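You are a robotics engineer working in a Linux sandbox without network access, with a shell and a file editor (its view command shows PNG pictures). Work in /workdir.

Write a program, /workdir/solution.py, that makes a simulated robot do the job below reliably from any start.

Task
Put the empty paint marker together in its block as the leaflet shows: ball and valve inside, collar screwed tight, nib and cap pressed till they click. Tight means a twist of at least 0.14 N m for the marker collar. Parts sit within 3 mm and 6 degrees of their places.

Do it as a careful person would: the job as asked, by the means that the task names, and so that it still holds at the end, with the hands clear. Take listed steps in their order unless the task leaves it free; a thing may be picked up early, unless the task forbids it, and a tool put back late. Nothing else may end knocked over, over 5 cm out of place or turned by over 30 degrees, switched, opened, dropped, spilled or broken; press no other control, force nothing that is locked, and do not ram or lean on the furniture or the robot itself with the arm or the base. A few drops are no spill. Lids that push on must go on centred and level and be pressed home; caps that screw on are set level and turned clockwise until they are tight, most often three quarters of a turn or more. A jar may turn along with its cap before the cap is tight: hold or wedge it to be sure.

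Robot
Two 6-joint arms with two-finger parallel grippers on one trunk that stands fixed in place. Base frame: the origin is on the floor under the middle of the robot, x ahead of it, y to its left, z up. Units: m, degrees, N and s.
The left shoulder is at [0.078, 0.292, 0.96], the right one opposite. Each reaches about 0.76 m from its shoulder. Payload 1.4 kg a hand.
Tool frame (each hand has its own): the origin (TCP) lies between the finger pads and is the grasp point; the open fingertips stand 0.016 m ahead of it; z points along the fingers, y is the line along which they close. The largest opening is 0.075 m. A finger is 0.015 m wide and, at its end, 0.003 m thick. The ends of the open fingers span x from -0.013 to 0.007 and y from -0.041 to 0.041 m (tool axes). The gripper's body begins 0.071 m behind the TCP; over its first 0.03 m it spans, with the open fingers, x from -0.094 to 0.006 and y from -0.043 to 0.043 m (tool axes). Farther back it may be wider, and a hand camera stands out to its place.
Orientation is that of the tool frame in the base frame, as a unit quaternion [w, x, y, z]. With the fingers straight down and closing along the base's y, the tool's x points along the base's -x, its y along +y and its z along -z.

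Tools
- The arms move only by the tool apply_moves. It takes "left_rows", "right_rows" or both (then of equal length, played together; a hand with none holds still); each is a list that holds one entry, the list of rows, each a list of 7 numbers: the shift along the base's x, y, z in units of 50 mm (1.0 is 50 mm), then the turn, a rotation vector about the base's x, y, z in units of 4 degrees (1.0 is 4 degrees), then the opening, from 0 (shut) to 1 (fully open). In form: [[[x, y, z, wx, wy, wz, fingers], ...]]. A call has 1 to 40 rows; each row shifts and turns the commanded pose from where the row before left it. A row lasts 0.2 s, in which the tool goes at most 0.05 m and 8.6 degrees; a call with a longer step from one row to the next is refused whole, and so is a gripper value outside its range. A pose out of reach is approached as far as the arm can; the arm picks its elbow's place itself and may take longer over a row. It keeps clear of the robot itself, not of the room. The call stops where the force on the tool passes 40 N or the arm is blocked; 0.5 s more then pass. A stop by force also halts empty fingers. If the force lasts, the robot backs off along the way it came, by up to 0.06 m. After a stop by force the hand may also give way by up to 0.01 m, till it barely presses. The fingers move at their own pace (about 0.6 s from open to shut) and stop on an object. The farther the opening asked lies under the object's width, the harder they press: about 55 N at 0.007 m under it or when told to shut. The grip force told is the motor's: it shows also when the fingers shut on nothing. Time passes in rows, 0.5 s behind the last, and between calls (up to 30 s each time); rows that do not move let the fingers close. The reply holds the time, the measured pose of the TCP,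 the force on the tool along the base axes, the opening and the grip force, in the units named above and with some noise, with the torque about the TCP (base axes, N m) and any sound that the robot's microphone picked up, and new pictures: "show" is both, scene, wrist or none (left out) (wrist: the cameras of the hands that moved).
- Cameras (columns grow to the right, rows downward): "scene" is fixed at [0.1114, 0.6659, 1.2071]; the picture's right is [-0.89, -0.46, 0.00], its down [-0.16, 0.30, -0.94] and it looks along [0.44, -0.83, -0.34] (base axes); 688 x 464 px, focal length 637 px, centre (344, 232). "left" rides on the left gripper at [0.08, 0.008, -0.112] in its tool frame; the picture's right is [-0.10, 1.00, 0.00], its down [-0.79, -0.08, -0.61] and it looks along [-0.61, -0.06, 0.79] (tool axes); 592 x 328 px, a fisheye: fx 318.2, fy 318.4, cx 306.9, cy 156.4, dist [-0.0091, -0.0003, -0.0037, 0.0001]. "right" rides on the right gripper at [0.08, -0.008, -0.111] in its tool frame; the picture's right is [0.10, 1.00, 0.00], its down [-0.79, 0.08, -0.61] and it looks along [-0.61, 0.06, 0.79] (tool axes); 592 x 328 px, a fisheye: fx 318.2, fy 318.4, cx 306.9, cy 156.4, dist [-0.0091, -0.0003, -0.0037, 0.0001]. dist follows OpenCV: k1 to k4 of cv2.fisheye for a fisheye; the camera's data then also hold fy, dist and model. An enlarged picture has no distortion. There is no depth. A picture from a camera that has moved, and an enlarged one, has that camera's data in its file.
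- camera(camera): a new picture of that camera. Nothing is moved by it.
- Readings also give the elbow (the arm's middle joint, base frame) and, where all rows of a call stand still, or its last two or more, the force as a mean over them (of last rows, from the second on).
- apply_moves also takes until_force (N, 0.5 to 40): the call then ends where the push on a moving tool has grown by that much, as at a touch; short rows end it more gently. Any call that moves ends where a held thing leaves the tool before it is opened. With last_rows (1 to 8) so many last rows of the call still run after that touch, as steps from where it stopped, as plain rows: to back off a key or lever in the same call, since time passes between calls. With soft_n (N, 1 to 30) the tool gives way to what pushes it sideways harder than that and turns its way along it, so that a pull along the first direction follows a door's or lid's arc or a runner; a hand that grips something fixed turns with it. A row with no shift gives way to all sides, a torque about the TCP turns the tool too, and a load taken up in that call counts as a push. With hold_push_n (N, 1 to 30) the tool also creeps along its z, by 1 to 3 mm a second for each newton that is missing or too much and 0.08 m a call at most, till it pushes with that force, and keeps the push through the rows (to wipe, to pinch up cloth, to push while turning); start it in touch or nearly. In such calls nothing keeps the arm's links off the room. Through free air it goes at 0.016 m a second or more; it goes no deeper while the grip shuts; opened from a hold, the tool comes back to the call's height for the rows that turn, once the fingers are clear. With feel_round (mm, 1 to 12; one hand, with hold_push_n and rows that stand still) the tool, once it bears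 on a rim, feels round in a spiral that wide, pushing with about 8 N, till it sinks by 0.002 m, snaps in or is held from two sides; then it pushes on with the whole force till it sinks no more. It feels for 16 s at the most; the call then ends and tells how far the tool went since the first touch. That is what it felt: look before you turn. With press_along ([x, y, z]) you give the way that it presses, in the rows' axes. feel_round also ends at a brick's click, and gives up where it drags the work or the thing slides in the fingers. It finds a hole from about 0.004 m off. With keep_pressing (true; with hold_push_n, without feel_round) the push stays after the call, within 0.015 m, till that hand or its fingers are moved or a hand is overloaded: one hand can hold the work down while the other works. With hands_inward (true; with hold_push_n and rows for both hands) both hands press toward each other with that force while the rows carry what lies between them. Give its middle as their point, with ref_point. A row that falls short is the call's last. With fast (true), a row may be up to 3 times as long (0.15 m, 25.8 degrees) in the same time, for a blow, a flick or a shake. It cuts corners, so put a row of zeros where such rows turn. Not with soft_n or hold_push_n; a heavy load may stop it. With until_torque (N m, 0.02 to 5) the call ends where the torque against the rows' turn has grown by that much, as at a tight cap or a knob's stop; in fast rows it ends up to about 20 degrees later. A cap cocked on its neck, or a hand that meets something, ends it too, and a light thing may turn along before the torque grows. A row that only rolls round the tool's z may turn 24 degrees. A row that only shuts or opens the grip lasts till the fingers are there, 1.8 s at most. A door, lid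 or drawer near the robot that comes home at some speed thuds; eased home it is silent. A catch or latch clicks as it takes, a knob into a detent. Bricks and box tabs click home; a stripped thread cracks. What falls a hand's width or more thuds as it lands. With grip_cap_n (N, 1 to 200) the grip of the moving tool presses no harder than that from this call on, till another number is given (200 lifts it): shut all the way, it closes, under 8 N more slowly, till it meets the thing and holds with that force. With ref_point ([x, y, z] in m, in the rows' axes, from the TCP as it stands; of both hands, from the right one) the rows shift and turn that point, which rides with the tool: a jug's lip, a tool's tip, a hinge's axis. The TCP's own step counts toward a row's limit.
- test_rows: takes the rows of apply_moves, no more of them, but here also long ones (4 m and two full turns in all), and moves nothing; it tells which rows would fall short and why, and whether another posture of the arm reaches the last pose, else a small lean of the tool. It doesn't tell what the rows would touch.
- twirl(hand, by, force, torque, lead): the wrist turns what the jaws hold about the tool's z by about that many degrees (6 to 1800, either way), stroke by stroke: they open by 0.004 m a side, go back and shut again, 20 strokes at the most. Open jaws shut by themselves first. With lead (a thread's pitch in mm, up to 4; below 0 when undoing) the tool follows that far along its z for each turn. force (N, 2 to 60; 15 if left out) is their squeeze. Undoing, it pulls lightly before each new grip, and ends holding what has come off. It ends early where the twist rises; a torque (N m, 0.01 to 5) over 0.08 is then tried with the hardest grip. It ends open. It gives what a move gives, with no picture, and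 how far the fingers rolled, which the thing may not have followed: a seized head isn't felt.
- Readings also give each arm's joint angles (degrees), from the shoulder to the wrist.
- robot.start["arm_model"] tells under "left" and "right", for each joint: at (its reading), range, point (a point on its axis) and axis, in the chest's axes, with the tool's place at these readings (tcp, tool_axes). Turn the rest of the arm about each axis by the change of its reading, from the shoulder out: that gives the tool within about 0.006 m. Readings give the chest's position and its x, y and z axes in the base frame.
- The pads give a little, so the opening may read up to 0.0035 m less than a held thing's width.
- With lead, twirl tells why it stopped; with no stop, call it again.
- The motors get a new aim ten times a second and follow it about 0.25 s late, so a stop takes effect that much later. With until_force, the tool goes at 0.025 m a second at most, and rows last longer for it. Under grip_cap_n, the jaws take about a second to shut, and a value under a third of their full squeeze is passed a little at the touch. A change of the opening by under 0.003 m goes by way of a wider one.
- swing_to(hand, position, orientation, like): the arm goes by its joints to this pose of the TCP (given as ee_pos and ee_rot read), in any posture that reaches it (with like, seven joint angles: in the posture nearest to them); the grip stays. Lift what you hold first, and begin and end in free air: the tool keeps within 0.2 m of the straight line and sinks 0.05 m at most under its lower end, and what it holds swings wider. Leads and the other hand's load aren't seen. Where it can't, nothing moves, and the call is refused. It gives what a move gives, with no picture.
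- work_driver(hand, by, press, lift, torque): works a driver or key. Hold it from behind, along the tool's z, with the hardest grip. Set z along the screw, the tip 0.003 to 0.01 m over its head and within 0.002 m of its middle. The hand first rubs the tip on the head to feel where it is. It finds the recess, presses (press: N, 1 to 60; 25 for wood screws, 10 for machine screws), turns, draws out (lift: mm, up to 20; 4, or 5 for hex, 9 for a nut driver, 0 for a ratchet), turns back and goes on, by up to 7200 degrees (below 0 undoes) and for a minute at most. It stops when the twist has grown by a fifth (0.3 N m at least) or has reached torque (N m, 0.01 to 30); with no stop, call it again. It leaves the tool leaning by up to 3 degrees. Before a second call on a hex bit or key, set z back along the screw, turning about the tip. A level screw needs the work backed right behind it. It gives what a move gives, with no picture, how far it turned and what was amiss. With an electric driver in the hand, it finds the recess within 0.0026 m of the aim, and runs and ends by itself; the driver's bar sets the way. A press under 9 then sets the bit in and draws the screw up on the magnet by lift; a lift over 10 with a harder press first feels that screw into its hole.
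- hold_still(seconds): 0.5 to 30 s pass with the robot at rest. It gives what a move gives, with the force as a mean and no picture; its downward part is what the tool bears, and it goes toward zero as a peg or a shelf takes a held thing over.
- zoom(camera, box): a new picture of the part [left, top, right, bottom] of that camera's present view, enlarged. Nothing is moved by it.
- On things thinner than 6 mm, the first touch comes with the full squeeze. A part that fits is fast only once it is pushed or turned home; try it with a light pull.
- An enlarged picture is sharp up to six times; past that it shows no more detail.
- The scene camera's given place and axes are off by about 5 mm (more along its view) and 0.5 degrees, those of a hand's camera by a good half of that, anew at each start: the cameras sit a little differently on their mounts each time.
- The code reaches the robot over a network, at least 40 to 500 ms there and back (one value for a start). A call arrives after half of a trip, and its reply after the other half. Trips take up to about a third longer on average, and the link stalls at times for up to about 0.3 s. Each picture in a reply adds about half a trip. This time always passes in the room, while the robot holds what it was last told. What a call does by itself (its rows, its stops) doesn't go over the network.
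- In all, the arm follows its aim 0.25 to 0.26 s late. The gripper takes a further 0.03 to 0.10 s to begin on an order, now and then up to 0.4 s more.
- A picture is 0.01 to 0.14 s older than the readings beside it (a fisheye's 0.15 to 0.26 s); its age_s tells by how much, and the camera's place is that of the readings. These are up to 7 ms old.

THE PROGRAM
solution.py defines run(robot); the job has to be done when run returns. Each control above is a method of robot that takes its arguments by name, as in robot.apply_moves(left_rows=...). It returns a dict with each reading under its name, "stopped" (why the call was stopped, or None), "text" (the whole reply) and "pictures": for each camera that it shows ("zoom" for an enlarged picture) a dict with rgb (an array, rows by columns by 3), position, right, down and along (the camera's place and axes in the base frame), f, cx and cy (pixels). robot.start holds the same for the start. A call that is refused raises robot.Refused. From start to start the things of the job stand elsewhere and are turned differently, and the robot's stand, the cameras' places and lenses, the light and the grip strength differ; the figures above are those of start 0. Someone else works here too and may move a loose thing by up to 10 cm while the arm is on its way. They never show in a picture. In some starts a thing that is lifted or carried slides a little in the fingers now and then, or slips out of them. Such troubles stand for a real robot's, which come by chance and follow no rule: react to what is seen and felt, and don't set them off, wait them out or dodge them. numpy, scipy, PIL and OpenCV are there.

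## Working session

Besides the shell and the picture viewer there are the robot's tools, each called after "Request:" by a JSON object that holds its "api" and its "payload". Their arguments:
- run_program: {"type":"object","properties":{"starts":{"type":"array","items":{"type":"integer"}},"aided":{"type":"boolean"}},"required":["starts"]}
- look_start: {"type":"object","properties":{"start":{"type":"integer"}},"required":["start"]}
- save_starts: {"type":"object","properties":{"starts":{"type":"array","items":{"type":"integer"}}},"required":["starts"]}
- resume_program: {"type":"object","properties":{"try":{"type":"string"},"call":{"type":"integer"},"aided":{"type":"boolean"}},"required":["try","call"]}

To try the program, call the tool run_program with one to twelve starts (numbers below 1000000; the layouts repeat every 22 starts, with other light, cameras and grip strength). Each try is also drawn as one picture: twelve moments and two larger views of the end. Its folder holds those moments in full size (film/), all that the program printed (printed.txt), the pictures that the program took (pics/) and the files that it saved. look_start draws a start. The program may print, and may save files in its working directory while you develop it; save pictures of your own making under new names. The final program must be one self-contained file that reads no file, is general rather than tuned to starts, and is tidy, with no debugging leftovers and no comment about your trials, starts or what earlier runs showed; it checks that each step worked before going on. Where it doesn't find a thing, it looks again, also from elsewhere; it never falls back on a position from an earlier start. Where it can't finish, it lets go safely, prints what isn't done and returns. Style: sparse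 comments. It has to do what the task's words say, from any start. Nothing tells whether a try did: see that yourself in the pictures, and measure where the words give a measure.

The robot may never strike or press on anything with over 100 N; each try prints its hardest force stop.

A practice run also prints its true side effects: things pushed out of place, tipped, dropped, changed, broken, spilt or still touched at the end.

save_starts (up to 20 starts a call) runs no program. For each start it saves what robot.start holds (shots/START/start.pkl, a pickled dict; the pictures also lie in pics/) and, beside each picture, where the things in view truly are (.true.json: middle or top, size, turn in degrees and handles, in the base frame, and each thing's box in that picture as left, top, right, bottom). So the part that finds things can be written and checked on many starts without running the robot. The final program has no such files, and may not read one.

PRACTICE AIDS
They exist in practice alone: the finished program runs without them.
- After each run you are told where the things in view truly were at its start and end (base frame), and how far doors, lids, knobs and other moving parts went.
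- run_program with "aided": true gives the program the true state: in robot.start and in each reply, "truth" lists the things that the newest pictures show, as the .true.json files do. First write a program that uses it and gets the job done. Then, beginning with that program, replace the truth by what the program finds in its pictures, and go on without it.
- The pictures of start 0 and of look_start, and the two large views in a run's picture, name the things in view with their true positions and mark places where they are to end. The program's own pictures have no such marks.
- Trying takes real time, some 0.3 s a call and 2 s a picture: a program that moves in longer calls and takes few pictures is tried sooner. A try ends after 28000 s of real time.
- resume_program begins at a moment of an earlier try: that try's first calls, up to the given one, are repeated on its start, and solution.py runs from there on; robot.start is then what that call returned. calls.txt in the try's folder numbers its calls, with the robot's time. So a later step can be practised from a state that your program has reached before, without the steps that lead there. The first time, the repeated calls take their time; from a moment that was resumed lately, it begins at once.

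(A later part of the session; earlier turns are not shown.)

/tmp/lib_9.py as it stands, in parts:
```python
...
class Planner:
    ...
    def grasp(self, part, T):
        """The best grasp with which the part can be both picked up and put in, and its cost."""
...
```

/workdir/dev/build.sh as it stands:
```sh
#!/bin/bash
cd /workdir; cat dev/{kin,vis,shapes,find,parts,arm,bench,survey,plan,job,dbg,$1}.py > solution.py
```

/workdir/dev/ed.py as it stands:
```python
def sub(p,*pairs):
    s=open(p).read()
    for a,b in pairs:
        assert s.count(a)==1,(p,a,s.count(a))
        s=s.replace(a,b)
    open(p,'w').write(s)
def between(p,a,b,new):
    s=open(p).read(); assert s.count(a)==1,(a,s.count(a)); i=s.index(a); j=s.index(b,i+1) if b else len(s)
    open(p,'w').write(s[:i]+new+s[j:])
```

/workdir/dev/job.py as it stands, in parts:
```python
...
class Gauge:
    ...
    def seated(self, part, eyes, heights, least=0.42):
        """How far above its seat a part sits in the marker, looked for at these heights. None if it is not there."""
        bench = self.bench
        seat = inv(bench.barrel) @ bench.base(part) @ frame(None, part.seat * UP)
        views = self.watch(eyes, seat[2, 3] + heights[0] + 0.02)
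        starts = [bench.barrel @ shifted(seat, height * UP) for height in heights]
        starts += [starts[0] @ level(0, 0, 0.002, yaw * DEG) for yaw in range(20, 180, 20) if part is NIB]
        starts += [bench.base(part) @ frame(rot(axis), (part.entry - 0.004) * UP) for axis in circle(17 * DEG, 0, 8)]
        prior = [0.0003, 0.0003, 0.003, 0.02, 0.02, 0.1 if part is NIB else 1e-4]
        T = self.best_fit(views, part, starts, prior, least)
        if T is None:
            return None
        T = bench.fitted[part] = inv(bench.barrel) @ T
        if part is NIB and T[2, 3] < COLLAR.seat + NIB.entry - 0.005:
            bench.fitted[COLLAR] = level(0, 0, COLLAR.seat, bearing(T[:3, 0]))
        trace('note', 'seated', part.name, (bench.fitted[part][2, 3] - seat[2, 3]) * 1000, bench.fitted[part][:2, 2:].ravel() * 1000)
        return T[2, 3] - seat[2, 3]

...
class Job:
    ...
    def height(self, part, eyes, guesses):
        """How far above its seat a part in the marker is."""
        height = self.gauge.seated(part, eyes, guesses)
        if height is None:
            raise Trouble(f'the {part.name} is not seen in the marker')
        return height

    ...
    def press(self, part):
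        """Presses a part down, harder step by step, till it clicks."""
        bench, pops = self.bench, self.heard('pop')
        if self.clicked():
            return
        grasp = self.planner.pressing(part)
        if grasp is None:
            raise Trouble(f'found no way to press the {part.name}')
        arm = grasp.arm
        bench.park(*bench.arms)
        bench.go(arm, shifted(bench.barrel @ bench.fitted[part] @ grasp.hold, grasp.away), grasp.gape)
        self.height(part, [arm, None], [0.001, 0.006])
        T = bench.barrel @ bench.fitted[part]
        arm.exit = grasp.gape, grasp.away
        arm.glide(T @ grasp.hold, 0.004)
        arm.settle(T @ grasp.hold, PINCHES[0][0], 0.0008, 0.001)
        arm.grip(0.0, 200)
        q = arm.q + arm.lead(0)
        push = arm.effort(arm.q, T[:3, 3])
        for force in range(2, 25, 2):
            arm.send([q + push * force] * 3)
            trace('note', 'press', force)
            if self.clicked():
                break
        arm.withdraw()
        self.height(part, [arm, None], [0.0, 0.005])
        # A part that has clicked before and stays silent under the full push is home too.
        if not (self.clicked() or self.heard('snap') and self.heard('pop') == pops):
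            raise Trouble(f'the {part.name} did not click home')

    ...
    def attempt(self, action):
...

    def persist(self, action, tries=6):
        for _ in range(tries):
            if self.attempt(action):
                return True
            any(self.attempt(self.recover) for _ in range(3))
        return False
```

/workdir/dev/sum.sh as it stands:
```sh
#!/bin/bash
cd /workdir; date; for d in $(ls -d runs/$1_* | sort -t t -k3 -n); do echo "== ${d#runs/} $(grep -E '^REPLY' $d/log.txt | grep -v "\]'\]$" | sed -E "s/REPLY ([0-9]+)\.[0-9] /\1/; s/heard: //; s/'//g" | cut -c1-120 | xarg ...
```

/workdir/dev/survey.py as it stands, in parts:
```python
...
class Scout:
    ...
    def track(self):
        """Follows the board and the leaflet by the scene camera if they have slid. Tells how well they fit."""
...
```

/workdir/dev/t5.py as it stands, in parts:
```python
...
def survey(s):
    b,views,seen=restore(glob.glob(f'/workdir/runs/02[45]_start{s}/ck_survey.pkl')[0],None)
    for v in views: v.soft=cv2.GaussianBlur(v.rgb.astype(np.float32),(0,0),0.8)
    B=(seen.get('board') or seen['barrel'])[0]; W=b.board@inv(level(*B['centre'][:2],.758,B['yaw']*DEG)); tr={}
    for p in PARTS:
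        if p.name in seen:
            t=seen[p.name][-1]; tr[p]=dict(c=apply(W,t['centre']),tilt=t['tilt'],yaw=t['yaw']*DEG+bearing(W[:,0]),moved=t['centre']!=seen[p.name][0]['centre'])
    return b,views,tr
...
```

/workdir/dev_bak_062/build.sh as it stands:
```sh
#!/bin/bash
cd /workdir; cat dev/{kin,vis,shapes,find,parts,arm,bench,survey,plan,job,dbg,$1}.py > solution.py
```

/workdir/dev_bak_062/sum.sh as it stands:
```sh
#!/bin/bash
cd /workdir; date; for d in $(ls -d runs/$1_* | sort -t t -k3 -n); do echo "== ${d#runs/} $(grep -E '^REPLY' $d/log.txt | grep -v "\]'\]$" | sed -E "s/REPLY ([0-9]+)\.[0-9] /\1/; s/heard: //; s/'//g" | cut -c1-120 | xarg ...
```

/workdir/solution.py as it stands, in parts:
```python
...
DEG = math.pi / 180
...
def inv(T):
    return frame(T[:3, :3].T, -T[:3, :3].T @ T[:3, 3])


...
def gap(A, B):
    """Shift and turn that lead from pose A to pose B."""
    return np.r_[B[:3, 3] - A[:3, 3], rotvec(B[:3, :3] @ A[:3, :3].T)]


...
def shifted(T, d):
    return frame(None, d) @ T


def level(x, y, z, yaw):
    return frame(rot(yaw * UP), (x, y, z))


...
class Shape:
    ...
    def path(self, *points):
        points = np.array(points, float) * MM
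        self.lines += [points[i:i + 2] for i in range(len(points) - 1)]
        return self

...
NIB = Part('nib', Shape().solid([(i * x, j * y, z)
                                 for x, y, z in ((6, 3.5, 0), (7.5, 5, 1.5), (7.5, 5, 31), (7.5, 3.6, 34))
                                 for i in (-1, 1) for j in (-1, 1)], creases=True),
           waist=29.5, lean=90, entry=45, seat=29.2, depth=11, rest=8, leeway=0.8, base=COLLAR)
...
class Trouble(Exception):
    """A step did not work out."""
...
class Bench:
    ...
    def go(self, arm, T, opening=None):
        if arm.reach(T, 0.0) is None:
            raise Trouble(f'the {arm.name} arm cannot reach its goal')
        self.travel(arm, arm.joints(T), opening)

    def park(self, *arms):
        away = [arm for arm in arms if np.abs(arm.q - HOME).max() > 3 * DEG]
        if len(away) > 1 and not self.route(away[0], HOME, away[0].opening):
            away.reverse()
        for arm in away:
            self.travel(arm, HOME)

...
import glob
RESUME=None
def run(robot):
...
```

```bash
cd /workdir && cat dev/survey.py; grep -h "^track" runs/0[56][349]_*/log.txt runs/04[89]_*/log.txt | grep -v "^$" | sed -E 's/.*\((0\.[0-9]{2})[0-9]*, (0\.[0-9]{2}).*/\1/' | sort | uniq -c | tr '\n' ' '
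```

```text
# ---------------------------------------------------------------- getting to know the bench

class Scout:
    # Rounds of viewpoints: x and y on the board, distance, pitch, turn from straight ahead.
    STATIONS = (((-0.12, 0, 0.34, 28, -25), (0.12, 0, 0.34, 28, 25), (0, 0, 0.27, 58, 30), (0, 0, 0.27, 52, -30)),
                ((-0.16, -0.05, 0.32, 25, 20), (0.16, -0.05, 0.32, 25, -20),
                 (0.1, 0.05, 0.27, 45, 0), (-0.1, 0.05, 0.27, 45, 0)),
                ((-0.2, 0, 0.4, 40, 0), (0, -0.14, 0.38, 18, 0), (0.2, 0, 0.4, 40, 0), (0, 0.06, 0.28, 20, 0)))

    def __init__(self, bench):
        self.bench, self.rounds, self.misses, self.usual = bench, 0, [], None

    def lookouts(self):
        """Yields each eye once it overlooks the table: the scene camera (None), then the hands from high up."""
        bench = self.bench
        bench.park(*bench.arms)
        yield None
        for y, arm in itertools.product((0, 0.12, -0.12, 0.25, -0.25), bench.arms):
            bench.park(arm.mate)
            if bench.go_look(arm, np.array([0.5, y, 0.75]), 0.47, 35 * DEG):
                yield arm

    def find_board(self):
        """The board's pose, once two pictures agree on it."""
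        found = []
        for eye in self.lookouts():
            T, support = locate_board(self.bench.overview(eye), np.arange(0.68, 0.85, 0.02))
            if support > 0.65:
                for d in sorted((gap(T, other) for other in found), key=lambda d: d[:3] @ d[:3]):
                    if np.linalg.norm(d[:3]) < 0.025 * len(found) and abs(d[5]) < 12 * DEG:
                        return nudge(T, d / 2)
                found.append(T)
        raise Trouble('the board was not found')

    def find_leaflet(self):
        bench = self.bench
        for eye in self.lookouts():
            halves = self.panorama(eye)
            for view in halves and [bench.overview(eye), *halves]:
                T, support = locate_leaflet(view, bench.table, bench.bodies())
                trace('note', 'leaflet', eye and eye.name, support)
                if support > 0.65:
                    return T
        raise Trouble('the leaflet was not found')

    def find_hand(self, arm):
        bench, middle = self.bench, self.bench.board[:3, 3]
        bench.park(arm.mate)
        for pitch, turn in ((35, 0), (20, 30), (45, -30), (45, 20)):
            bench.go_look(arm, middle, 0.42, pitch * DEG, bearing(middle - arm.kin.point[0]) + turn * DEG)
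            if bench.find_fingers(arm) and bench.anchor(arm, bench.picture(arm)):
                return
        raise Trouble(f'the {arm.name} hand could not be placed by its camera')

    def track(self):
        """Follows the board and the leaflet by the scene camera if they have slid. Tells how well they fit."""
        bench, found = self.bench, []
        for shape, T in ((BOARD, bench.board), (LEAFLET, bench.leaflet)):
            view = bench.picture(None, apply(T, shape.pieces[0].mean(0)), 0.25)
            seen, fit = refine([view], shape, T, [0.004, 0.004, 1e-5, 1e-5, 1e-5, 0.02], (0.015, 0.003), bench.bodies())
            found.append((seen if mean_support(fit) > 0.55 else T, mean_support(fit)))
        (board, bench.leaflet), supports = zip(*found)
        trace('note', 'track', gap(bench.board, board) * 1000, supports)
        bench.set_board(board)
        return np.array(supports)

    def panorama(self, eye):
        """The two halves of an eye's view, or nothing if the board is not made out in it."""
        bench = self.bench
        view = bench.picture(eye) if eye else bench.picture(None, bench.board[:3, 3], 0.25)
        if not (bench.register(eye, view) or bench.anchor(eye, view)):
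            return []
        if eye:
            halves = [bench.picture(eye, side=side) for side in (-1, 1)]
        else:
            halves = [bench.picture(None, apply(bench.board, (x, 0, 0)), 0.2) for x in (-0.14, 0.14)]
        for half in halves:
            half.pose = view.pose
        return halves

    def tour(self, arm):
        bench, views = self.bench, []
        bench.park(arm.mate)
        for x, y, distance, pitch, turn in self.STATIONS[self.rounds % len(self.STATIONS)]:
            target = apply(bench.board, (x, y, 0))
            azimuth = bearing(target - arm.kin.point[0]) + turn * DEG
            if bench.go_look(arm, target, distance, pitch * DEG, azimuth, [(LEAFLET, bench.leaflet)]):
                views += self.panorama(arm)
        return views

    def prepare(self):
        bench = self.bench
        self.usual = bench.board = bench.leaflet = None
        bench.places = {}
        bench.set_board(self.find_board())
        trace('note', 'board', bench.board[:3, 3] * 1000, bearing(bench.board[:3, 0]) / DEG)
        for arm in bench.arms:
            self.find_hand(arm)
        bench.leaflet = self.find_leaflet()
        self.search()
        self.usual = self.track() if bench.scene_known else np.zeros(2)

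    def search(self):
        bench = self.bench
        views = [view for arm in bench.arms for view in self.tour(arm)]
        bench.park(*bench.arms)
        views += self.panorama(None)
        bench.places = {}
        prior = [0.01, 0.01, 0.001, 0.003, 0.003, 0.03]
        bench.leaflet = refine(views, LEAFLET, bench.leaflet, prior, (0.012, 0.003), bench.bodies(), 14.0)[0]
        loose = [part for part in PARTS if part not in bench.fitted]
        bench.places = detect(views, bench.board, bench.bodies(), loose, self.misses)
        self.rounds += 1
        trace('note', 'barrel', agreement(views, BARREL, bench.barrel, bench.bodies()))
        if agreement(views, BARREL, bench.barrel, bench.bodies()) < 0.35:
            raise Trouble('the barrel is not seen in its block')

    def in_place(self):
        """Tells whether the board and the leaflet still stand where they did."""
        bench = self.bench
        bench.park(*bench.arms)
        bench.barrel = bench.board.copy()
        if bench.scene_known and self.usual[0] > 0.6:
            return (self.track() > self.usual - 0.3).all()
        return any(bench.look(eye).known for eye in itertools.islice(self.lookouts(), 1, 4))

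    def review(self):
        """Searches anew if anything is missed in its place."""
        bench = self.bench
        if self.usual is None or not self.in_place():
            return self.prepare()
        for part, T in bench.places.items() if bench.scene_known else ():
            view = bench.picture(None, apply(T, part.middle))
            if view.sees(apply(T, part.shape.points), bench.bodies([part])).mean() > 0.7:
                support = rest_fit([view], part, T, bench.bodies(), (0.006, 0.002, 0.001))[1]
                trace('note', 'review', part.name, support)
                if support < 0.35:
                    return self.search()

    def inspect(self, part):
        """Looks at a part closely from two sides and, if it lies, along its length. Tells whether it is there."""
        bench, views = self.bench, []
        T = bench.places[part]
        arm = min(bench.arms, key=lambda a: math.dist(a.kin.point[0], T[:3, 3]))
        bench.park(arm.mate)
        radial = bearing(T[:3, 3] - arm.kin.point[0])

        def close_look(pitch, turn):
            middle = apply(T, part.middle)
            if bench.go_look(arm, middle, 0.2, pitch * DEG, radial + turn, bench.bodies([part])):
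                wide = bench.picture(arm)
                if not bench.register(arm, wide, 0.6):
                    bench.anchor(arm, wide)
                views.append(bench.look(arm, middle, 0.048))
                views[-1].tints = tints(views[-1], bench.board, bench.bodies([BOARD, *bench.places]))
            return sightings(views, bench.board, bench.bodies([part]), part, apply(inv(bench.board), middle))

        close_look(20, -0.6)
        found = close_look(45, 0.6)
        if found and abs(found[0].pose[2, 2]) < 0.9:
            T = found[0].pose
            found = close_look(58, wrap(bearing(T[:3, 2]) - radial, math.pi))
        trace('note', 'inspect', part.name, len(views), [np.r_[s.score, s.support, s.pose[2, 2]] for s in found[:3]])
        if found and found[0].support > 0.52 and found[0].score > 0.85:
            bench.places[part] = found[0].pose
            return True
        self.misses.append((part, apply(T, part.middle)))
        return False

    def locate(self, part):
        for searches in itertools.count():
            if part in self.bench.places and self.inspect(part):
                return self.bench.places[part]
            if searches == 2:
                raise Trouble(f'the {part.name} was not found')
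            self.search()
      1 0.59       3 0.60       1 0.61       3 0.82       4 0.83       1 0.84      12 0.85      76 0.86     136 0.87     113 0.88      51 0.89       3 0.90      13 0.91       8 0.92 
```

```bash
cd /workdir && python - <<'EOF'
import sys; sys.path.insert(0,'dev')
from ed import sub
sub('dev/survey.py',('''(self.track() > self.usual - 0.3).all()''','''(self.track() > self.usual - [0.12, 0.3]).all()'''))
sub('dev/job.py',
('''        T = bench.fitted[part] = inv(bench.barrel) @ T
        if part is NIB''','''        # Half a turn leaves every part as it was.
        T = inv(bench.barrel) @ T
        T = bench.fitted[part] = T @ level(0, 0, 0, math.pi * (T[:3, 0] @ seat[:3, 0] < 0))
        if part is NIB'''),
('''        arm = grasp.arm
        bench.park(*bench.arms)
        bench.go(arm, shifted(bench.barrel @ bench.fitted[part] @ grasp.hold, grasp.away), grasp.gape)
        self.height(part, [arm, None], [0.001, 0.006])
        T = bench.barrel @ bench.fitted[part]
''','''        arm, planned = grasp.arm, bench.barrel @ bench.fitted[part]
        bench.park(*bench.arms)
        bench.go(arm, shifted(planned @ grasp.hold, grasp.away), grasp.gape)
        self.height(part, [arm, None], [0.001, 0.006])
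        T = bench.barrel @ bench.fitted[part]
        if np.linalg.norm(gap(planned, T)[3:]) > 12 * DEG:
            raise Trouble(f'the {part.name} has turned in the marker')
'''),
('''        for _ in range(tries):
            if self.attempt(action):
                return True
            any(self.attempt(self.recover) for _ in range(3))
''','''        for failures in range(1, tries + 1):
            if self.attempt(action):
                return True
            any(self.attempt(self.recover) for _ in range(3))
            if failures % 3 == 0:
                self.scout.forget()
'''),('def persist(self, action, tries=6):','def persist(self, action, tries=7):'))
sub('dev/survey.py',('''    def prepare(self):''','''    def forget(self):
        """Has the next review start from scratch."""
        self.usual = None

    def prepare(self):'''))
EOF
sed -n '/def seated/,/def follow_collar/p' dev/job.py; dev/build.sh e15 && python -m py_compile solution.py
```

```text
    def seated(self, part, eyes, heights, least=0.42):
        """How far above its seat a part sits in the marker, looked for at these heights. None if it is not there."""
        bench = self.bench
        seat = inv(bench.barrel) @ bench.base(part) @ frame(None, part.seat * UP)
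        views = self.watch(eyes, seat[2, 3] + heights[0] + 0.02)
        starts = [bench.barrel @ shifted(seat, height * UP) for height in heights]
        starts += [starts[0] @ level(0, 0, 0.002, yaw * DEG) for yaw in range(20, 180, 20) if part is NIB]
        starts += [bench.base(part) @ frame(rot(axis), (part.entry - 0.004) * UP) for axis in circle(17 * DEG, 0, 8)]
        prior = [0.0003, 0.0003, 0.003, 0.02, 0.02, 0.1 if part is NIB else 1e-4]
        T = self.best_fit(views, part, starts, prior, least)
        if T is None:
            return None
        # Half a turn leaves every part as it was.
        T = inv(bench.barrel) @ T
        T = bench.fitted[part] = T @ level(0, 0, 0, math.pi * (T[:3, 0] @ seat[:3, 0] < 0))
        if part is NIB and T[2, 3] < COLLAR.seat + NIB.entry - 0.005:
            bench.fitted[COLLAR] = level(0, 0, COLLAR.seat, bearing(T[:3, 0]))
        trace('note', 'seated', part.name, (bench.fitted[part][2, 3] - seat[2, 3]) * 1000, bench.fitted[part][:2, 2:].ravel() * 1000)
        return T[2, 3] - seat[2, 3]

    def follow_collar(self, arm, turned):
```

```bash
cd /workdir && sed -i "s/^RESUME=None/RESUME=('063_start1005','3ins2')/" solution.py && grep -n "^RESUME" solution.py
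```

```text
2335:RESUME=('063_start1005','3ins2')
```

Request:
{"api": "resume_program", "payload": {"try": "063_start1005", "call": 608}}

```text
start 1005: the program ran to its end; ended at 1202 s after 198 calls; force stops 0; side effects: none; picture: runs/064_start1005/film.png
truly, at the start (base frame, m): marker valve middle [0.579, 0.135, 0.775], turned -46.0 degrees; marker collar middle [0.459, -0.088, 0.753], turned 89.0 degrees; felt nib middle [0.465, 0.001, 0.757], turned -19.0 degrees; jumbo marker cap middle [0.524, -0.301, 0.753], turned -173.0 degrees; empty marker barrel middle [0.56, -0.06, 0.81], turned -90.0 degrees; marker filling board middle [0.56, -0.06, 0.767], turned -90.0 degrees
truly, at the end (base frame, m): marker valve middle [0.586, -0.046, 0.857], turned -81.0 degrees; marker collar middle [0.586, -0.046, 0.871], turned 4.0 degrees; felt nib middle [0.586, -0.046, 0.895], turned 4.0 degrees; jumbo marker cap middle [0.586, -0.046, 0.893], turned -53.0 degrees; empty marker barrel middle [0.586, -0.046, 0.81], turned -109.0 degrees
```

```bash
cd /workdir && grep -E "^(track|board|seated|fit . nib|TROUBLE|REPLY|DONE|barrel)" runs/064_start1005/log.txt | cut -c1-150; dev/build.sh e15; for s in 279 301 253 254 255 256 258 259 260 261 262 263; do echo -n "$s:$((s%22)) "; done
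```

```text
track [ 12.81  11.68   0.     0.     0.   -41.18] (0.610519839166619, 0.6765947976203677)
board [583.74 -41.45 756.03] -93.15155177021904
barrel 0.8288483613672092
track [0.05 0.04 0.   0.   0.   1.37] (0.8715728682468767, 0.6683482181876392)
fit 1 nib [  0.09   0.04  -0.04  -0.19  -0.03 -13.68] [0.78 0.8 ] [73. 37.]
seated nib -0.041465476178115246 [-3.81 -0.05 -1.06  0.09]
track [-0.04 -0.04  0.    0.   -0.   -0.22] (0.8667019677333218, 0.6765944743421493)
seated cap 1.3319202539780195 [ 2.76  0.24 -5.68 -0.11]
seated cap 1.22754876018219 [-1.07  0.2   5.81 -0.33]
REPLY 1188.4 ['heard: snap']
seated cap -0.932687075693911 [-20.64  -0.52  11.43   0.5 ]
DONE True
279:15 301:15 253:11 254:12 255:13 256:14 258:16 259:17 260:18 261:19 262:20 263:21 
```

Request:
{"api": "run_program", "payload": {"starts": [279,301,253,254,255,256,258,259,260,261,262,263]}}

```text
start 279: the program ran to its end; ended at 971 s after 606 calls; force stops 0; side effects: none; picture: runs/065_start279/film.png
truly, at the start (base frame, m): marker valve middle [0.579, 0.135, 0.775], turned -46.0 degrees; marker collar middle [0.459, -0.088, 0.753], turned 89.0 degrees; felt nib middle [0.465, 0.001, 0.757], turned -19.0 degrees; jumbo marker cap middle [0.524, -0.301, 0.753], turned -173.0 degrees; empty marker barrel middle [0.56, -0.06, 0.81], turned -90.0 degrees; marker filling board middle [0.56, -0.06, 0.767], turned -90.0 degrees
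truly, at the end (base frame, m): marker valve middle [0.557, -0.055, 0.857], turned -65.0 degrees; marker collar middle [0.556, -0.055, 0.871], turned 16.0 degrees; felt nib middle [0.556, -0.055, 0.895], turned 16.0 degrees; jumbo marker cap middle [0.556, -0.055, 0.893], turned -50.0 degrees; empty marker barrel middle [0.556, -0.055, 0.81], turned -93.0 degrees

start 301: the program ran to its end; ended at 934 s after 644 calls; force stops 0; side effects: none; picture: runs/065_start301/film.png
truly, at the start (base frame, m): marker valve middle [0.579, 0.135, 0.775], turned -46.0 degrees; marker collar middle [0.459, -0.088, 0.753], turned 89.0 degrees; felt nib middle [0.465, 0.001, 0.757], turned -19.0 degrees; jumbo marker cap middle [0.524, -0.301, 0.753], turned -173.0 degrees; empty marker barrel middle [0.56, -0.06, 0.81], turned -90.0 degrees; marker filling board middle [0.56, -0.06, 0.767], turned -90.0 degrees
truly, at the end (base frame, m): marker valve middle [0.56, -0.06, 0.857], turned -63.0 degrees; marker collar middle [0.559, -0.06, 0.871], turned 18.0 degrees; felt nib middle [0.559, -0.06, 0.895], turned 18.0 degrees; jumbo marker cap middle [0.559, -0.06, 0.893], turned -43.0 degrees; empty marker barrel middle [0.559, -0.06, 0.81], turned -93.0 degrees

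start 253: the program ran to its end; ended at 1413 s after 919 calls; force stops 0; side effects: none; picture: runs/065_start253/film.png
truly, at the start (base frame, m): mixing ball middle [0.565, 0.003, 0.763], turned -163.0 degrees; marker valve middle [0.574, 0.288, 0.775], turned -111.0 degrees; marker collar middle [0.497, 0.137, 0.78], turned -102.0 degrees; felt nib middle [0.418, 0.189, 0.757], turned -74.0 degrees; jumbo marker cap middle [0.398, 0.128, 0.753], turned 91.0 degrees; empty marker barrel middle [0.51, 0.09, 0.81], turned -90.0 degrees; marker filling board middle [0.51, 0.09, 0.767], turned -90.0 degrees
truly, at the end (base frame, m): marker valve middle [0.51, 0.09, 0.857], turned -139.0 degrees; marker collar middle [0.51, 0.09, 0.871], turned -39.0 degrees; felt nib middle [0.51, 0.09, 0.895], turned -39.0 degrees; jumbo marker cap middle [0.51, 0.09, 0.893], turned 5.0 degrees; empty marker barrel middle [0.51, 0.09, 0.81], turned -86.0 degrees; marker filling board middle [0.51, 0.09, 0.767], turned -90.0 degrees
the cap catches on the rim
the left arm cannot reach its goal
the left arm cannot reach its goal

start 254: the program ran to its end; ended at 882 s after 594 calls; force stops 0; side effects: none; picture: runs/065_start254/film.png
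truly, at the start (base frame, m): mixing ball middle [0.503, 0.025, 0.763], turned -13.0 degrees; marker valve middle [0.443, 0.045, 0.757], turned 122.0 degrees; marker collar middle [0.348, 0.009, 0.753], turned 58.0 degrees; felt nib middle [0.325, -0.01, 0.745], turned 110.0 degrees; jumbo marker cap middle [0.414, -0.142, 0.782], turned -153.0 degrees; empty marker barrel middle [0.424, -0.085, 0.81], turned -135.0 degrees; marker filling board middle [0.424, -0.085, 0.767], turned -135.0 degrees; paint marker leaflet middle [0.628, -0.257, 0.873], turned -133.0 degrees
truly, at the end (base frame, m): marker valve middle [0.425, -0.085, 0.857], turned 105.0 degrees; marker collar middle [0.424, -0.085, 0.871], turned -134.0 degrees; felt nib middle [0.424, -0.085, 0.895], turned -133.0 degrees; jumbo marker cap middle [0.424, -0.085, 0.893], turned -164.0 degrees; paint marker leaflet middle [0.628, -0.257, 0.873], turned -133.0 degrees; empty marker barrel middle [0.424, -0.085, 0.81], turned -136.0 degrees; marker filling board middle [0.424, -0.085, 0.767], turned -135.0 degrees

start 255: the program ran to its end; ended at 1033 s after 678 calls; force stops 0; side effects: none; picture: runs/065_start255/film.png
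truly, at the start (base frame, m): mixing ball middle [0.404, 0.17, 0.763], turned 9.0 degrees; marker valve middle [0.511, -0.023, 0.775], turned -43.0 degrees; marker collar middle [0.529, 0.148, 0.753], turned 140.0 degrees; felt nib middle [0.304, 0.037, 0.757], turned -117.0 degrees; jumbo marker cap middle [0.56, 0.011, 0.782], turned -158.0 degrees; empty marker barrel middle [0.438, 0.071, 0.81], turned -45.0 degrees; paint marker leaflet middle [0.58, 0.296, 0.873], turned -51.0 degrees; marker filling board middle [0.438, 0.071, 0.767], turned -45.0 degrees
truly, at the end (base frame, m): mixing ball middle [0.437, 0.066, 0.766], turned 36.0 degrees; marker valve middle [0.438, 0.071, 0.857], turned -44.0 degrees; marker collar middle [0.438, 0.071, 0.871], turned 170.0 degrees; felt nib middle [0.438, 0.071, 0.895], turned -10.0 degrees; jumbo marker cap middle [0.438, 0.071, 0.893], turned -139.0 degrees; paint marker leaflet middle [0.58, 0.296, 0.873], turned -51.0 degrees; empty marker barrel middle [0.438, 0.071, 0.81], turned -43.0 degrees; marker filling board middle [0.438, 0.07, 0.767], turned -45.0 degrees

start 256: the program ran to its end; ended at 952 s after 596 calls; force stops 0; side effects: none; picture: runs/065_start256/film.png
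truly, at the start (base frame, m): mixing ball middle [0.48, 0.033, 0.763], turned 110.0 degrees; marker valve middle [0.457, 0.097, 0.775], turned -41.0 degrees; marker collar middle [0.604, -0.093, 0.78], turned -16.0 degrees; felt nib middle [0.461, -0.044, 0.757], turned -79.0 degrees; jumbo marker cap middle [0.494, 0.199, 0.764], turned -18.0 degrees; empty marker barrel middle [0.509, 0.071, 0.81], turned -45.0 degrees; marker filling board middle [0.509, 0.071, 0.767], turned -45.0 degrees
truly, at the end (base frame, m): marker valve middle [0.512, 0.074, 0.857], turned -46.0 degrees; marker collar middle [0.512, 0.074, 0.871], turned 11.0 degrees; felt nib middle [0.512, 0.074, 0.895], turned 11.0 degrees; jumbo marker cap middle [0.512, 0.074, 0.893], turned -38.0 degrees; empty marker barrel middle [0.512, 0.074, 0.81], turned -47.0 degrees; marker filling board middle [0.512, 0.074, 0.767], turned -45.0 degrees; paint marker leaflet middle [0.752, 0.236, 0.873], turned -41.0 degrees

start 258: the program ran to its end; ended at 1297 s after 869 calls; force stops 0; side effects: none; picture: runs/065_start258/film.png
truly, at the start (base frame, m): mixing ball middle [0.525, 0.108, 0.763], turned -113.0 degrees; marker valve middle [0.475, 0.222, 0.748], turned -167.0 degrees; marker collar middle [0.456, -0.051, 0.78], turned -29.0 degrees; felt nib middle [0.482, 0.044, 0.775], turned -90.0 degrees; jumbo marker cap middle [0.506, -0.236, 0.754], turned -11.0 degrees; empty marker barrel middle [0.51, -0.01, 0.81], turned -90.0 degrees; marker filling board middle [0.51, -0.01, 0.767], turned -90.0 degrees; paint marker leaflet middle [0.703, 0.102, 0.873], turned -86.0 degrees
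truly, at the end (base frame, m): marker valve middle [0.507, -0.008, 0.857], turned 105.0 degrees; marker collar middle [0.507, -0.007, 0.871], turned -28.0 degrees; felt nib middle [0.507, -0.007, 0.895], turned -28.0 degrees; jumbo marker cap middle [0.507, -0.007, 0.893], turned 101.0 degrees; empty marker barrel middle [0.507, -0.007, 0.81], turned -89.0 degrees
the cap is no longer where it was
the cap catches on the nib

start 259: the program ran to its end; ended at 1128 s after 670 calls; force stops 0; side effects: none; picture: runs/065_start259/film.png
truly, at the start (base frame, m): mixing ball middle [0.463, -0.151, 0.763], turned -123.0 degrees; marker valve middle [0.466, 0.036, 0.775], turned 27.0 degrees; marker collar middle [0.458, -0.094, 0.78], turned -164.0 degrees; felt nib middle [0.5, -0.002, 0.775], turned 168.0 degrees; jumbo marker cap middle [0.54, -0.128, 0.782], turned -92.0 degrees; empty marker barrel middle [0.51, 0.04, 0.81], turned -90.0 degrees; marker filling board middle [0.51, 0.04, 0.767], turned -90.0 degrees
truly, at the end (base frame, m): marker valve middle [0.51, 0.04, 0.857], turned 2.0 degrees; marker collar middle [0.509, 0.04, 0.871], turned -149.0 degrees; felt nib middle [0.509, 0.04, 0.895], turned 31.0 degrees; jumbo marker cap middle [0.509, 0.04, 0.893], turned -74.0 degrees; empty marker barrel middle [0.509, 0.04, 0.81], turned -88.0 degrees

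start 260: the program ran to its end; ended at 979 s after 616 calls; force stops 0; side effects: none; picture: runs/065_start260/film.png
truly, at the start (base frame, m): mixing ball middle [0.481, 0.088, 0.763], turned -103.0 degrees; marker valve middle [0.53, -0.023, 0.775], turned 133.0 degrees; marker collar middle [0.458, 0.164, 0.762], turned -120.0 degrees; felt nib middle [0.442, -0.078, 0.757], turned -100.0 degrees; jumbo marker cap middle [0.452, -0.012, 0.782], turned -15.0 degrees; empty marker barrel middle [0.438, 0.071, 0.81], turned -45.0 degrees; marker filling board middle [0.438, 0.071, 0.767], turned -45.0 degrees; paint marker leaflet middle [0.616, 0.279, 0.873], turned -41.0 degrees
truly, at the end (base frame, m): marker valve middle [0.439, 0.071, 0.857], turned 152.0 degrees; marker collar middle [0.439, 0.071, 0.871], turned -136.0 degrees; felt nib middle [0.439, 0.071, 0.895], turned -137.0 degrees; jumbo marker cap middle [0.439, 0.071, 0.893], turned -2.0 degrees; paint marker leaflet middle [0.616, 0.279, 0.873], turned -41.0 degrees; empty marker barrel middle [0.439, 0.071, 0.81], turned -44.0 degrees; marker filling board middle [0.439, 0.071, 0.767], turned -45.0 degrees

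start 261: the program ran to its end; ended at 1230 s after 641 calls; force stops 0; side effects: none; picture: runs/065_start261/film.png
truly, at the start (base frame, m): mixing ball middle [0.565, 0.225, 0.763], turned 59.0 degrees; marker valve middle [0.434, 0.211, 0.757], turned 126.0 degrees; marker collar middle [0.564, 0.018, 0.78], turned 152.0 degrees; felt nib middle [0.513, 0.096, 0.775], turned -123.0 degrees; jumbo marker cap middle [0.487, 0.211, 0.782], turned 154.0 degrees; empty marker barrel middle [0.51, 0.04, 0.81], turned -90.0 degrees; marker filling board middle [0.51, 0.04, 0.767], turned -90.0 degrees
truly, at the end (base frame, m): mixing ball middle [0.507, 0.043, 0.766], turned 57.0 degrees; marker valve middle [0.51, 0.039, 0.857], turned 109.0 degrees; marker collar middle [0.51, 0.039, 0.871], turned 109.0 degrees; felt nib middle [0.51, 0.039, 0.895], turned -71.0 degrees; jumbo marker cap middle [0.51, 0.039, 0.893], turned 141.0 degrees; empty marker barrel middle [0.51, 0.039, 0.81], turned -89.0 degrees

start 262: the program ran to its end; ended at 1073 s after 673 calls; force stops 0; side effects: none; picture: runs/065_start262/film.png
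truly, at the start (base frame, m): mixing ball middle [0.459, 0.171, 0.763], turned 44.0 degrees; marker valve middle [0.513, -0.043, 0.757], turned 60.0 degrees; marker collar middle [0.595, -0.105, 0.78], turned 40.0 degrees; felt nib middle [0.363, 0.049, 0.757], turned -135.0 degrees; jumbo marker cap middle [0.526, 0.214, 0.754], turned -50.0 degrees; paint marker leaflet middle [0.617, 0.31, 0.873], turned -49.0 degrees
truly, at the end (base frame, m): marker valve middle [0.509, 0.072, 0.857], turned 72.0 degrees; marker collar middle [0.509, 0.072, 0.871], turned 69.0 degrees; felt nib middle [0.509, 0.072, 0.895], turned -111.0 degrees; jumbo marker cap middle [0.509, 0.072, 0.893], turned -156.0 degrees; paint marker leaflet middle [0.617, 0.31, 0.873], turned -49.0 degrees; empty marker barrel middle [0.509, 0.072, 0.81], turned -48.0 degrees; marker filling board middle [0.509, 0.071, 0.767], turned -45.0 degrees

start 263: the program ran to its end; ended at 1133 s after 691 calls; force stops 0; side effects: none; picture: runs/065_start263/film.png
truly, at the start (base frame, m): mixing ball middle [0.419, 0.172, 0.763], turned 164.0 degrees; marker valve middle [0.513, -0.071, 0.775], turned -15.0 degrees; marker collar middle [0.628, 0.017, 0.753], turned 135.0 degrees; felt nib middle [0.436, -0.091, 0.757], turned 59.0 degrees; jumbo marker cap middle [0.422, -0.057, 0.753], turned 139.0 degrees; empty marker barrel middle [0.438, 0.071, 0.81], turned -45.0 degrees; marker filling board middle [0.438, 0.071, 0.767], turned -45.0 degrees; paint marker leaflet middle [0.634, 0.17, 0.873], turned -41.0 degrees
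truly, at the end (base frame, m): marker valve middle [0.437, 0.069, 0.857], turned 0.0 degrees; marker collar middle [0.437, 0.069, 0.871], turned 92.0 degrees; felt nib middle [0.437, 0.069, 0.895], turned 93.0 degrees; jumbo marker cap middle [0.437, 0.069, 0.893], turned -164.0 degrees; empty marker barrel middle [0.437, 0.069, 0.81], turned -44.0 degrees; paint marker leaflet middle [0.634, 0.17, 0.873], turned -41.0 degrees; marker filling board middle [0.437, 0.069, 0.767], turned -46.0 degrees
```

```bash
cd /workdir && dev/sum.sh 065 | grep -A4 "253\|258"; for s in 253 258; do L=runs/065_start$s/log.txt; n=$(grep -n "CHECKPOINT 4ins1" $L | head -1 | cut -d: -f1); echo "=== $s"; sed -n "$n,\$p" $L | grep -v "^twist\|^swing\|^collar grip\|^watch\|^reg\|^track\|^review" | cut -c1-150 | head -100; done
```

```text
== 065_start253 191[thud] 875[snap] 1401[snap] DONE True
  1 TROUBLE the cap catches on the rim [attempt, g, install, put_in, enter]
  2 TROUBLE the left arm cannot reach its goal [attempt, g, install, g, press, settle]
== 065_start254 157[thud] 759[snap] 872[snap] DONE True
== 065_start255 178[thud] 897[snap] 1021[snap] DONE True
--
== 065_start258 176[thud] 805[snap] 1285[snap] DONE True
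  1 TROUBLE the cap is no longer where it was [attempt, g, install, put_in, fetch, pick, recheck]
  1 TROUBLE the cap catches on the nib [attempt, g, install, put_in, pass_nib]
== 065_start259 186[thud] 974[snap] 1115[snap] DONE True
== 065_start260 202[thud] 825[snap] 968[snap] DONE True
=== 253
CHECKPOINT 4ins1 536
inspect cap 3 [array([ 1.79,  0.87, -0.01]), array([1.67, 0.65, 0.08])]
cost 3.848226987314381
pick cap left [ 0.64  0.   -0.77  0.04] (0.02759999999784457, 0.04359999999784457, array([0.  , 0.  , 0.06]))
fit 34 recheck [ 0.41 -0.06 -0.46 -0.    0.06  0.21] 0.8401206689089205 0
fit 35 recheck [ 0.52  0.11  0.17  0.   -0.21  0.22] 0.8690390825513077 0
gripped cap 0.0259
fit 36 cap [-0.07  0.46 -0.63  0.35 -0.4  -0.  ] [0.82 0.79 0.09] [127. 148.  85.]
pass [-0.14  0.7  17.67]
fit 37 cap [-0.33 -0.01  0.01 -0.49 -0.26  0.  ] [0.91 0.8  0.09] [ 98. 137.  85.]
pass [-1.95 -0.75  7.93]
settled 6 [-0.1   0.04 -0.58  3.3   1.42 -4.8 ]
fit 38 cap [-0.03 -0.32 -0.39  0.78  1.13 -0.17] [0.78 0.72 0.11] [127.  83.  83.]
aimed [0.64 0.29 2.09]
dip [ 0.78  0.44 -1.15]
settled 7 [ -0.23  -0.37  -0.24  -0.83 -14.64 -15.15]
dip [-0.44  1.14 -0.85]
dip [-0.42  1.04 -0.99]
fit 39 cap [ 0.01  0.55  0.32 -0.84 -0.81 -0.31] [0.92 0.88 0.12] [107.  69.  87.]
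aimed [-0.23  0.01  2.98]
dip [ 0.11  2.56 -0.96]
settled 9 [-0.28  0.24  0.3  -8.77 -0.36 -5.49]
dip [-0.03  1.21 -0.7 ]
dip [ 0.45  0.29 -0.46]
fit 40 cap [-0.38 -1.14 -0.31 -0.54 -0.73  0.11] [0.85 0.79 0.15] [97. 80. 83.]
aimed [ 0.69 -0.32  0.57]
dip [ 1.07 -0.77 -0.9 ]
dip [ 0.36 -0.37 -0.62]
dip [ 0.39  0.96 -0.9 ]
fit 41 cap [1.49 0.53 1.45 0.09 0.05 0.17] [0.95 0.84 0.14] [99. 71. 87.]
aimed [0.55 0.78 2.52]
fit 42 cap [-1.07  0.59 -1.38  0.49  0.53 -0.22] [0.94 0.89 0.12] [101.  76.  86.]
aimed [-0.62  0.03  0.96]
dip [-0.09  0.29 -0.53]
settled 7 [ -0.03  -0.1    0.56   3.87 -14.03  -7.44]
dip [ 1.19 -1.27 -0.55]
dip [-0.07  1.34 -0.55]
fit 43 cap [-0.55 -0.25 -0.34 -0.34  0.08  0.2 ] [0.89 0.86 0.14] [97. 86. 87.]
aimed [ 0.01 -0.05  1.35]
dip [ 0.04  0.09 -0.87]
dip [ 0.75  0.54 -1.08]
settled 14 [  0.02   0.17  -0.15   5.35 -16.56 -10.48]
dip [ 0.14  1.77 -1.23]
fit 44 cap [ 0.11 -0.47  0.   -0.01 -0.38 -0.03] [0.88 0.84 0.16] [97. 80. 85.]
aimed [0.28 0.04 1.17]
dip [ 0.46 -0.04 -1.02]
settled 9 [ 0.24  0.2   0.11 -8.12 -6.46 -7.05]
dip [ 0.74  1.41 -1.31]
dip [-0.54  0.32 -0.89]
TROUBLE the cap catches on the rim ['attempt', 'g', 'install', 'put_in', 'enter']
CHECKPOINT 4ins2 778
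fit 45 cap [-0.65 -0.03  2.42 -1.75 -3.97  0.  ] [0.77 0.3 ] [128. 116.]
seated cap 2.4211288562404896 [-30.1    0.05 -69.78  -0.65]
CHECKPOINT 4pre1 786
fit 46 cap [ 0.15 -0.08 -0.16  0.3   0.49  0.  ] [0.88 0.13] [146. 116.]
seated cap 0.8406661199459597 [5.12 0.08 8.59 0.15]
TROUBLE the left arm cannot reach its goal ['attempt', 'g', 'install', 'g', 'press', 'settle']
CHECKPOINT 4ins3 797
fit 47 cap [-0.69  0.01  2.56 -1.92 -3.86  0.  ] [0.74 0.28] [137. 116.]
seated cap 2.5606852760537144 [-33.    -0.01 -67.89  -0.68]
CHECKPOINT 4pre2 805
fit 48 cap [-0.08 -0.13  0.06  0.3   0.43 -0.  ] [0.88 0.13] [146. 116.]
seated cap 1.0593300616947021 [ 5.14  0.13  7.59 -0.08]
TROUBLE the left arm cannot reach its goal ['attempt', 'g', 'install', 'g', 'press', 'settle']
CHECKPOINT 4ins4 816
board [520.83  85.64 756.64] -90.49270060252341
leaflet None 0.6677082269279472
detected []
barrel 0.8047760090339102
fit 49 cap [-0.53 -0.05  1.47  0.12 -0.01 -0.  ] [0.89 0.69] [139. 116.]
seated cap 1.472348696622619 [ 2.13  0.06 -0.23 -0.53]
CHECKPOINT 4pre3 896
fit 50 cap [-0.22  0.1   0.21 -0.21  0.34  0.  ] [0.84 0.77] [149. 102.]
seated cap 1.2106873099768793 [-3.75 -0.1   5.88 -0.22]
press 2
press 4
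press 6
press 8
press 10
REPLY 1401.7 ['heard: snap']
press 12
fit 51 cap [-0.01  0.09 -0.44 -0.15 -0.07  0.  ] [0.84 0.77] [148. 106.]
seated cap -0.4447022470193962 [-2.6  -0.09 -1.22 -0.02]
DONE True
=== 258
CHECKPOINT 4ins1 517
inspect cap 3 [array([ 1.8 ,  0.88, -0.01]), array([1.57, 0.57, 0.05])]
cost 1.9988123759200218
pick cap right [-0.82  0.   -0.57  0.04] (0.027599999964082324, 0.04359999996408233, array([-0.  , -0.02,  0.06]))
fit 34 recheck [-0.41 -0.81  1.56  3.68 -0.49  7.37] 0.11140125894423365 0
TROUBLE the cap is no longer where it was ['attempt', 'g', 'install', 'put_in', 'fetch', 'pick', 'recheck']
CHECKPOINT 4ins2 539
detected [('cap', np.float64(1.69), array([ 459.53, -311.4 ,  740.73]), 0)]
barrel 0.8610779393084249
inspect cap 3 [array([ 1.34,  0.42, -0.04]), array([1.34, 0.51, 0.07])]
detected [('cap', np.float64(1.43), array([ 459.12, -310.79,  740.77]), 0)]
barrel 0.854217548034289
inspect cap 3 [array([1.51, 0.53, 0.02]), array([1.44, 0.54, 0.05])]
cost 2.4955075807031326
pick cap right [-0.97  0.   -0.26  0.04] (0.027599999899928424, 0.043599999899928424, array([0.01, 0.  , 0.06]))
fit 35 recheck [ 1.95  1.08 -1.04  1.22 -2.63  0.2 ] 0.6527810096994011 0
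fit 36 recheck [-0.14 -0.4   1.69 -1.41  3.    0.18] 0.4907229223198204 0
gripped cap 0.0267
unplaced 0.6906152709250875 [ 0. 55.] [ 3.22 -0.54 -0.52]
fit 37 cap [-2.81 -1.49  1.09 -4.31 -1.63  0.01] [0.88 0.9 ] [44. 21.]
settled 6 [  0.23  -0.78  -1.83  14.4  -13.81   5.29]
pass [ 0.5   1.28 18.74]
unplaced 0.657413604386072 [ 0. 46.] [ 2.67  0.31 -1.05]
fit 38 cap [ 0.56 -0.49 -0.08  2.13  0.71 -0.  ] [0.9  0.86] [69. 23.]
pass [ 1.54  1.89 18.25]
unplaced 0.6762538914624618 [ 0. 44.] [ 1.01 -0.86 -0.86]
fit 39 cap [-0.61  1.27  0.49 -0.68 -0.34  0.  ] [0.9  0.89] [56. 30.]
pass [ 1.08  0.91 18.71]
unplaced 0.7509849648530836 [ 0. 55.] [ 2.16  0.71 -0.84]
fit 40 cap [ 0.48 -0.75 -0.1  -0.15 -0.04  0.  ] [0.89 0.91] [55. 26.]
pass [ 0.27  1.88 18.63]
unplaced 0.7393617404620124 [ 0. 60.] [ 2.    0.73 -0.67]
fit 41 cap [ 0.06 -0.06 -0.23  0.2   0.09 -0.  ] [0.9  0.91] [59. 30.]
pass [ 1.21  0.21 18.61]
unplaced 0.7278040512626067 [ 0. 53.] [ 2.48 -0.18 -0.81]
fit 42 cap [-0.46  1.11  0.08  0.08  0.05  0.  ] [0.9  0.91] [54. 26.]
TROUBLE the cap catches on the nib ['attempt', 'g', 'install', 'put_in', 'pass_nib']
CHECKPOINT 4ins3 750
fit 43 cap [ 0.69 -0.14  1.25 -2.27 -4.97 -0.04] [0.27 0.18] [151. 105.]
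inspect cap 3 [array([ 1.8 ,  0.88, -0.01]), array([1.64, 0.62, 0.07])]
cost 3.710101869197729
pick cap right [ 0.64  0.   -0.77  0.04] (0.027599999993536038, 0.04359999999353604, array([-0.03, -0.01,  0.06]))
fit 44 recheck [-0.32  1.11 -0.22  0.07 -0.14  0.03] 0.8513442627761016 0
fit 45 recheck [ 1.17  0.85 -0.31  0.07 -0.15 -0.06] 0.7632098461062742 0
gripped cap 0.0264
fit 46 cap [-0.16  0.38  1.13 -0.71  0.55  0.  ] [0.9  0.63 0.95] [128. 146.  18.]
pass [ 0.47 -1.24 11.53]
fit 47 cap [ 0.07 -0.64  0.19  0.01 -0.03 -0.  ] [0.9  0.77 0.72] [128.  90.  18.]
aimed [ 0.86 -0.84  1.36]
settled 11 [ 0.11  0.3   0.62 -1.63  1.1   9.29]
fit 48 cap [ 0.18  0.71 -0.04  0.37 -0.11  0.  ] [0.91 0.58 0.79] [128. 100.  18.]
aimed [0.18 0.19 1.05]
dip [-0.07 -0.48 -4.97]
lower [ 0.23  0.9  -9.58]
lower [  0.48   1.37 -14.19]
lower [  1.9   -0.33 -17.74]
lower [ -0.17  -1.64 -20.72]
fit 49 cap [ 0.06 -0.08  1.38 -0.09  0.28 -0.  ] [0.91 0.78 0.85] [129. 136.  53.]
seated cap 1.3818624588027018 [-1.63  0.07  4.89  0.06]
CHECKPOINT 4pre1 837
fit 50 cap [0.01 0.13 0.26 0.04 0.06 0.  ] [0.88 0.86] [150. 104.]
seated cap 1.2585948194694663 [ 0.66 -0.13  1.07  0.  ]
settled 10 [ 0.61 -0.1  -0.1  -5.33  5.04  3.77]
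press 2
press 4
press 6
press 8
REPLY 1285.2 ['heard: snap']
press 10
fit 51 cap [-0.33 -0.    0.07  0.21 -0.16 -0.  ] [0.89 0.92] [150. 103.]
seated cap 0.06764601427435013 [ 3.73  0.01 -2.69 -0.33]
DONE True
```

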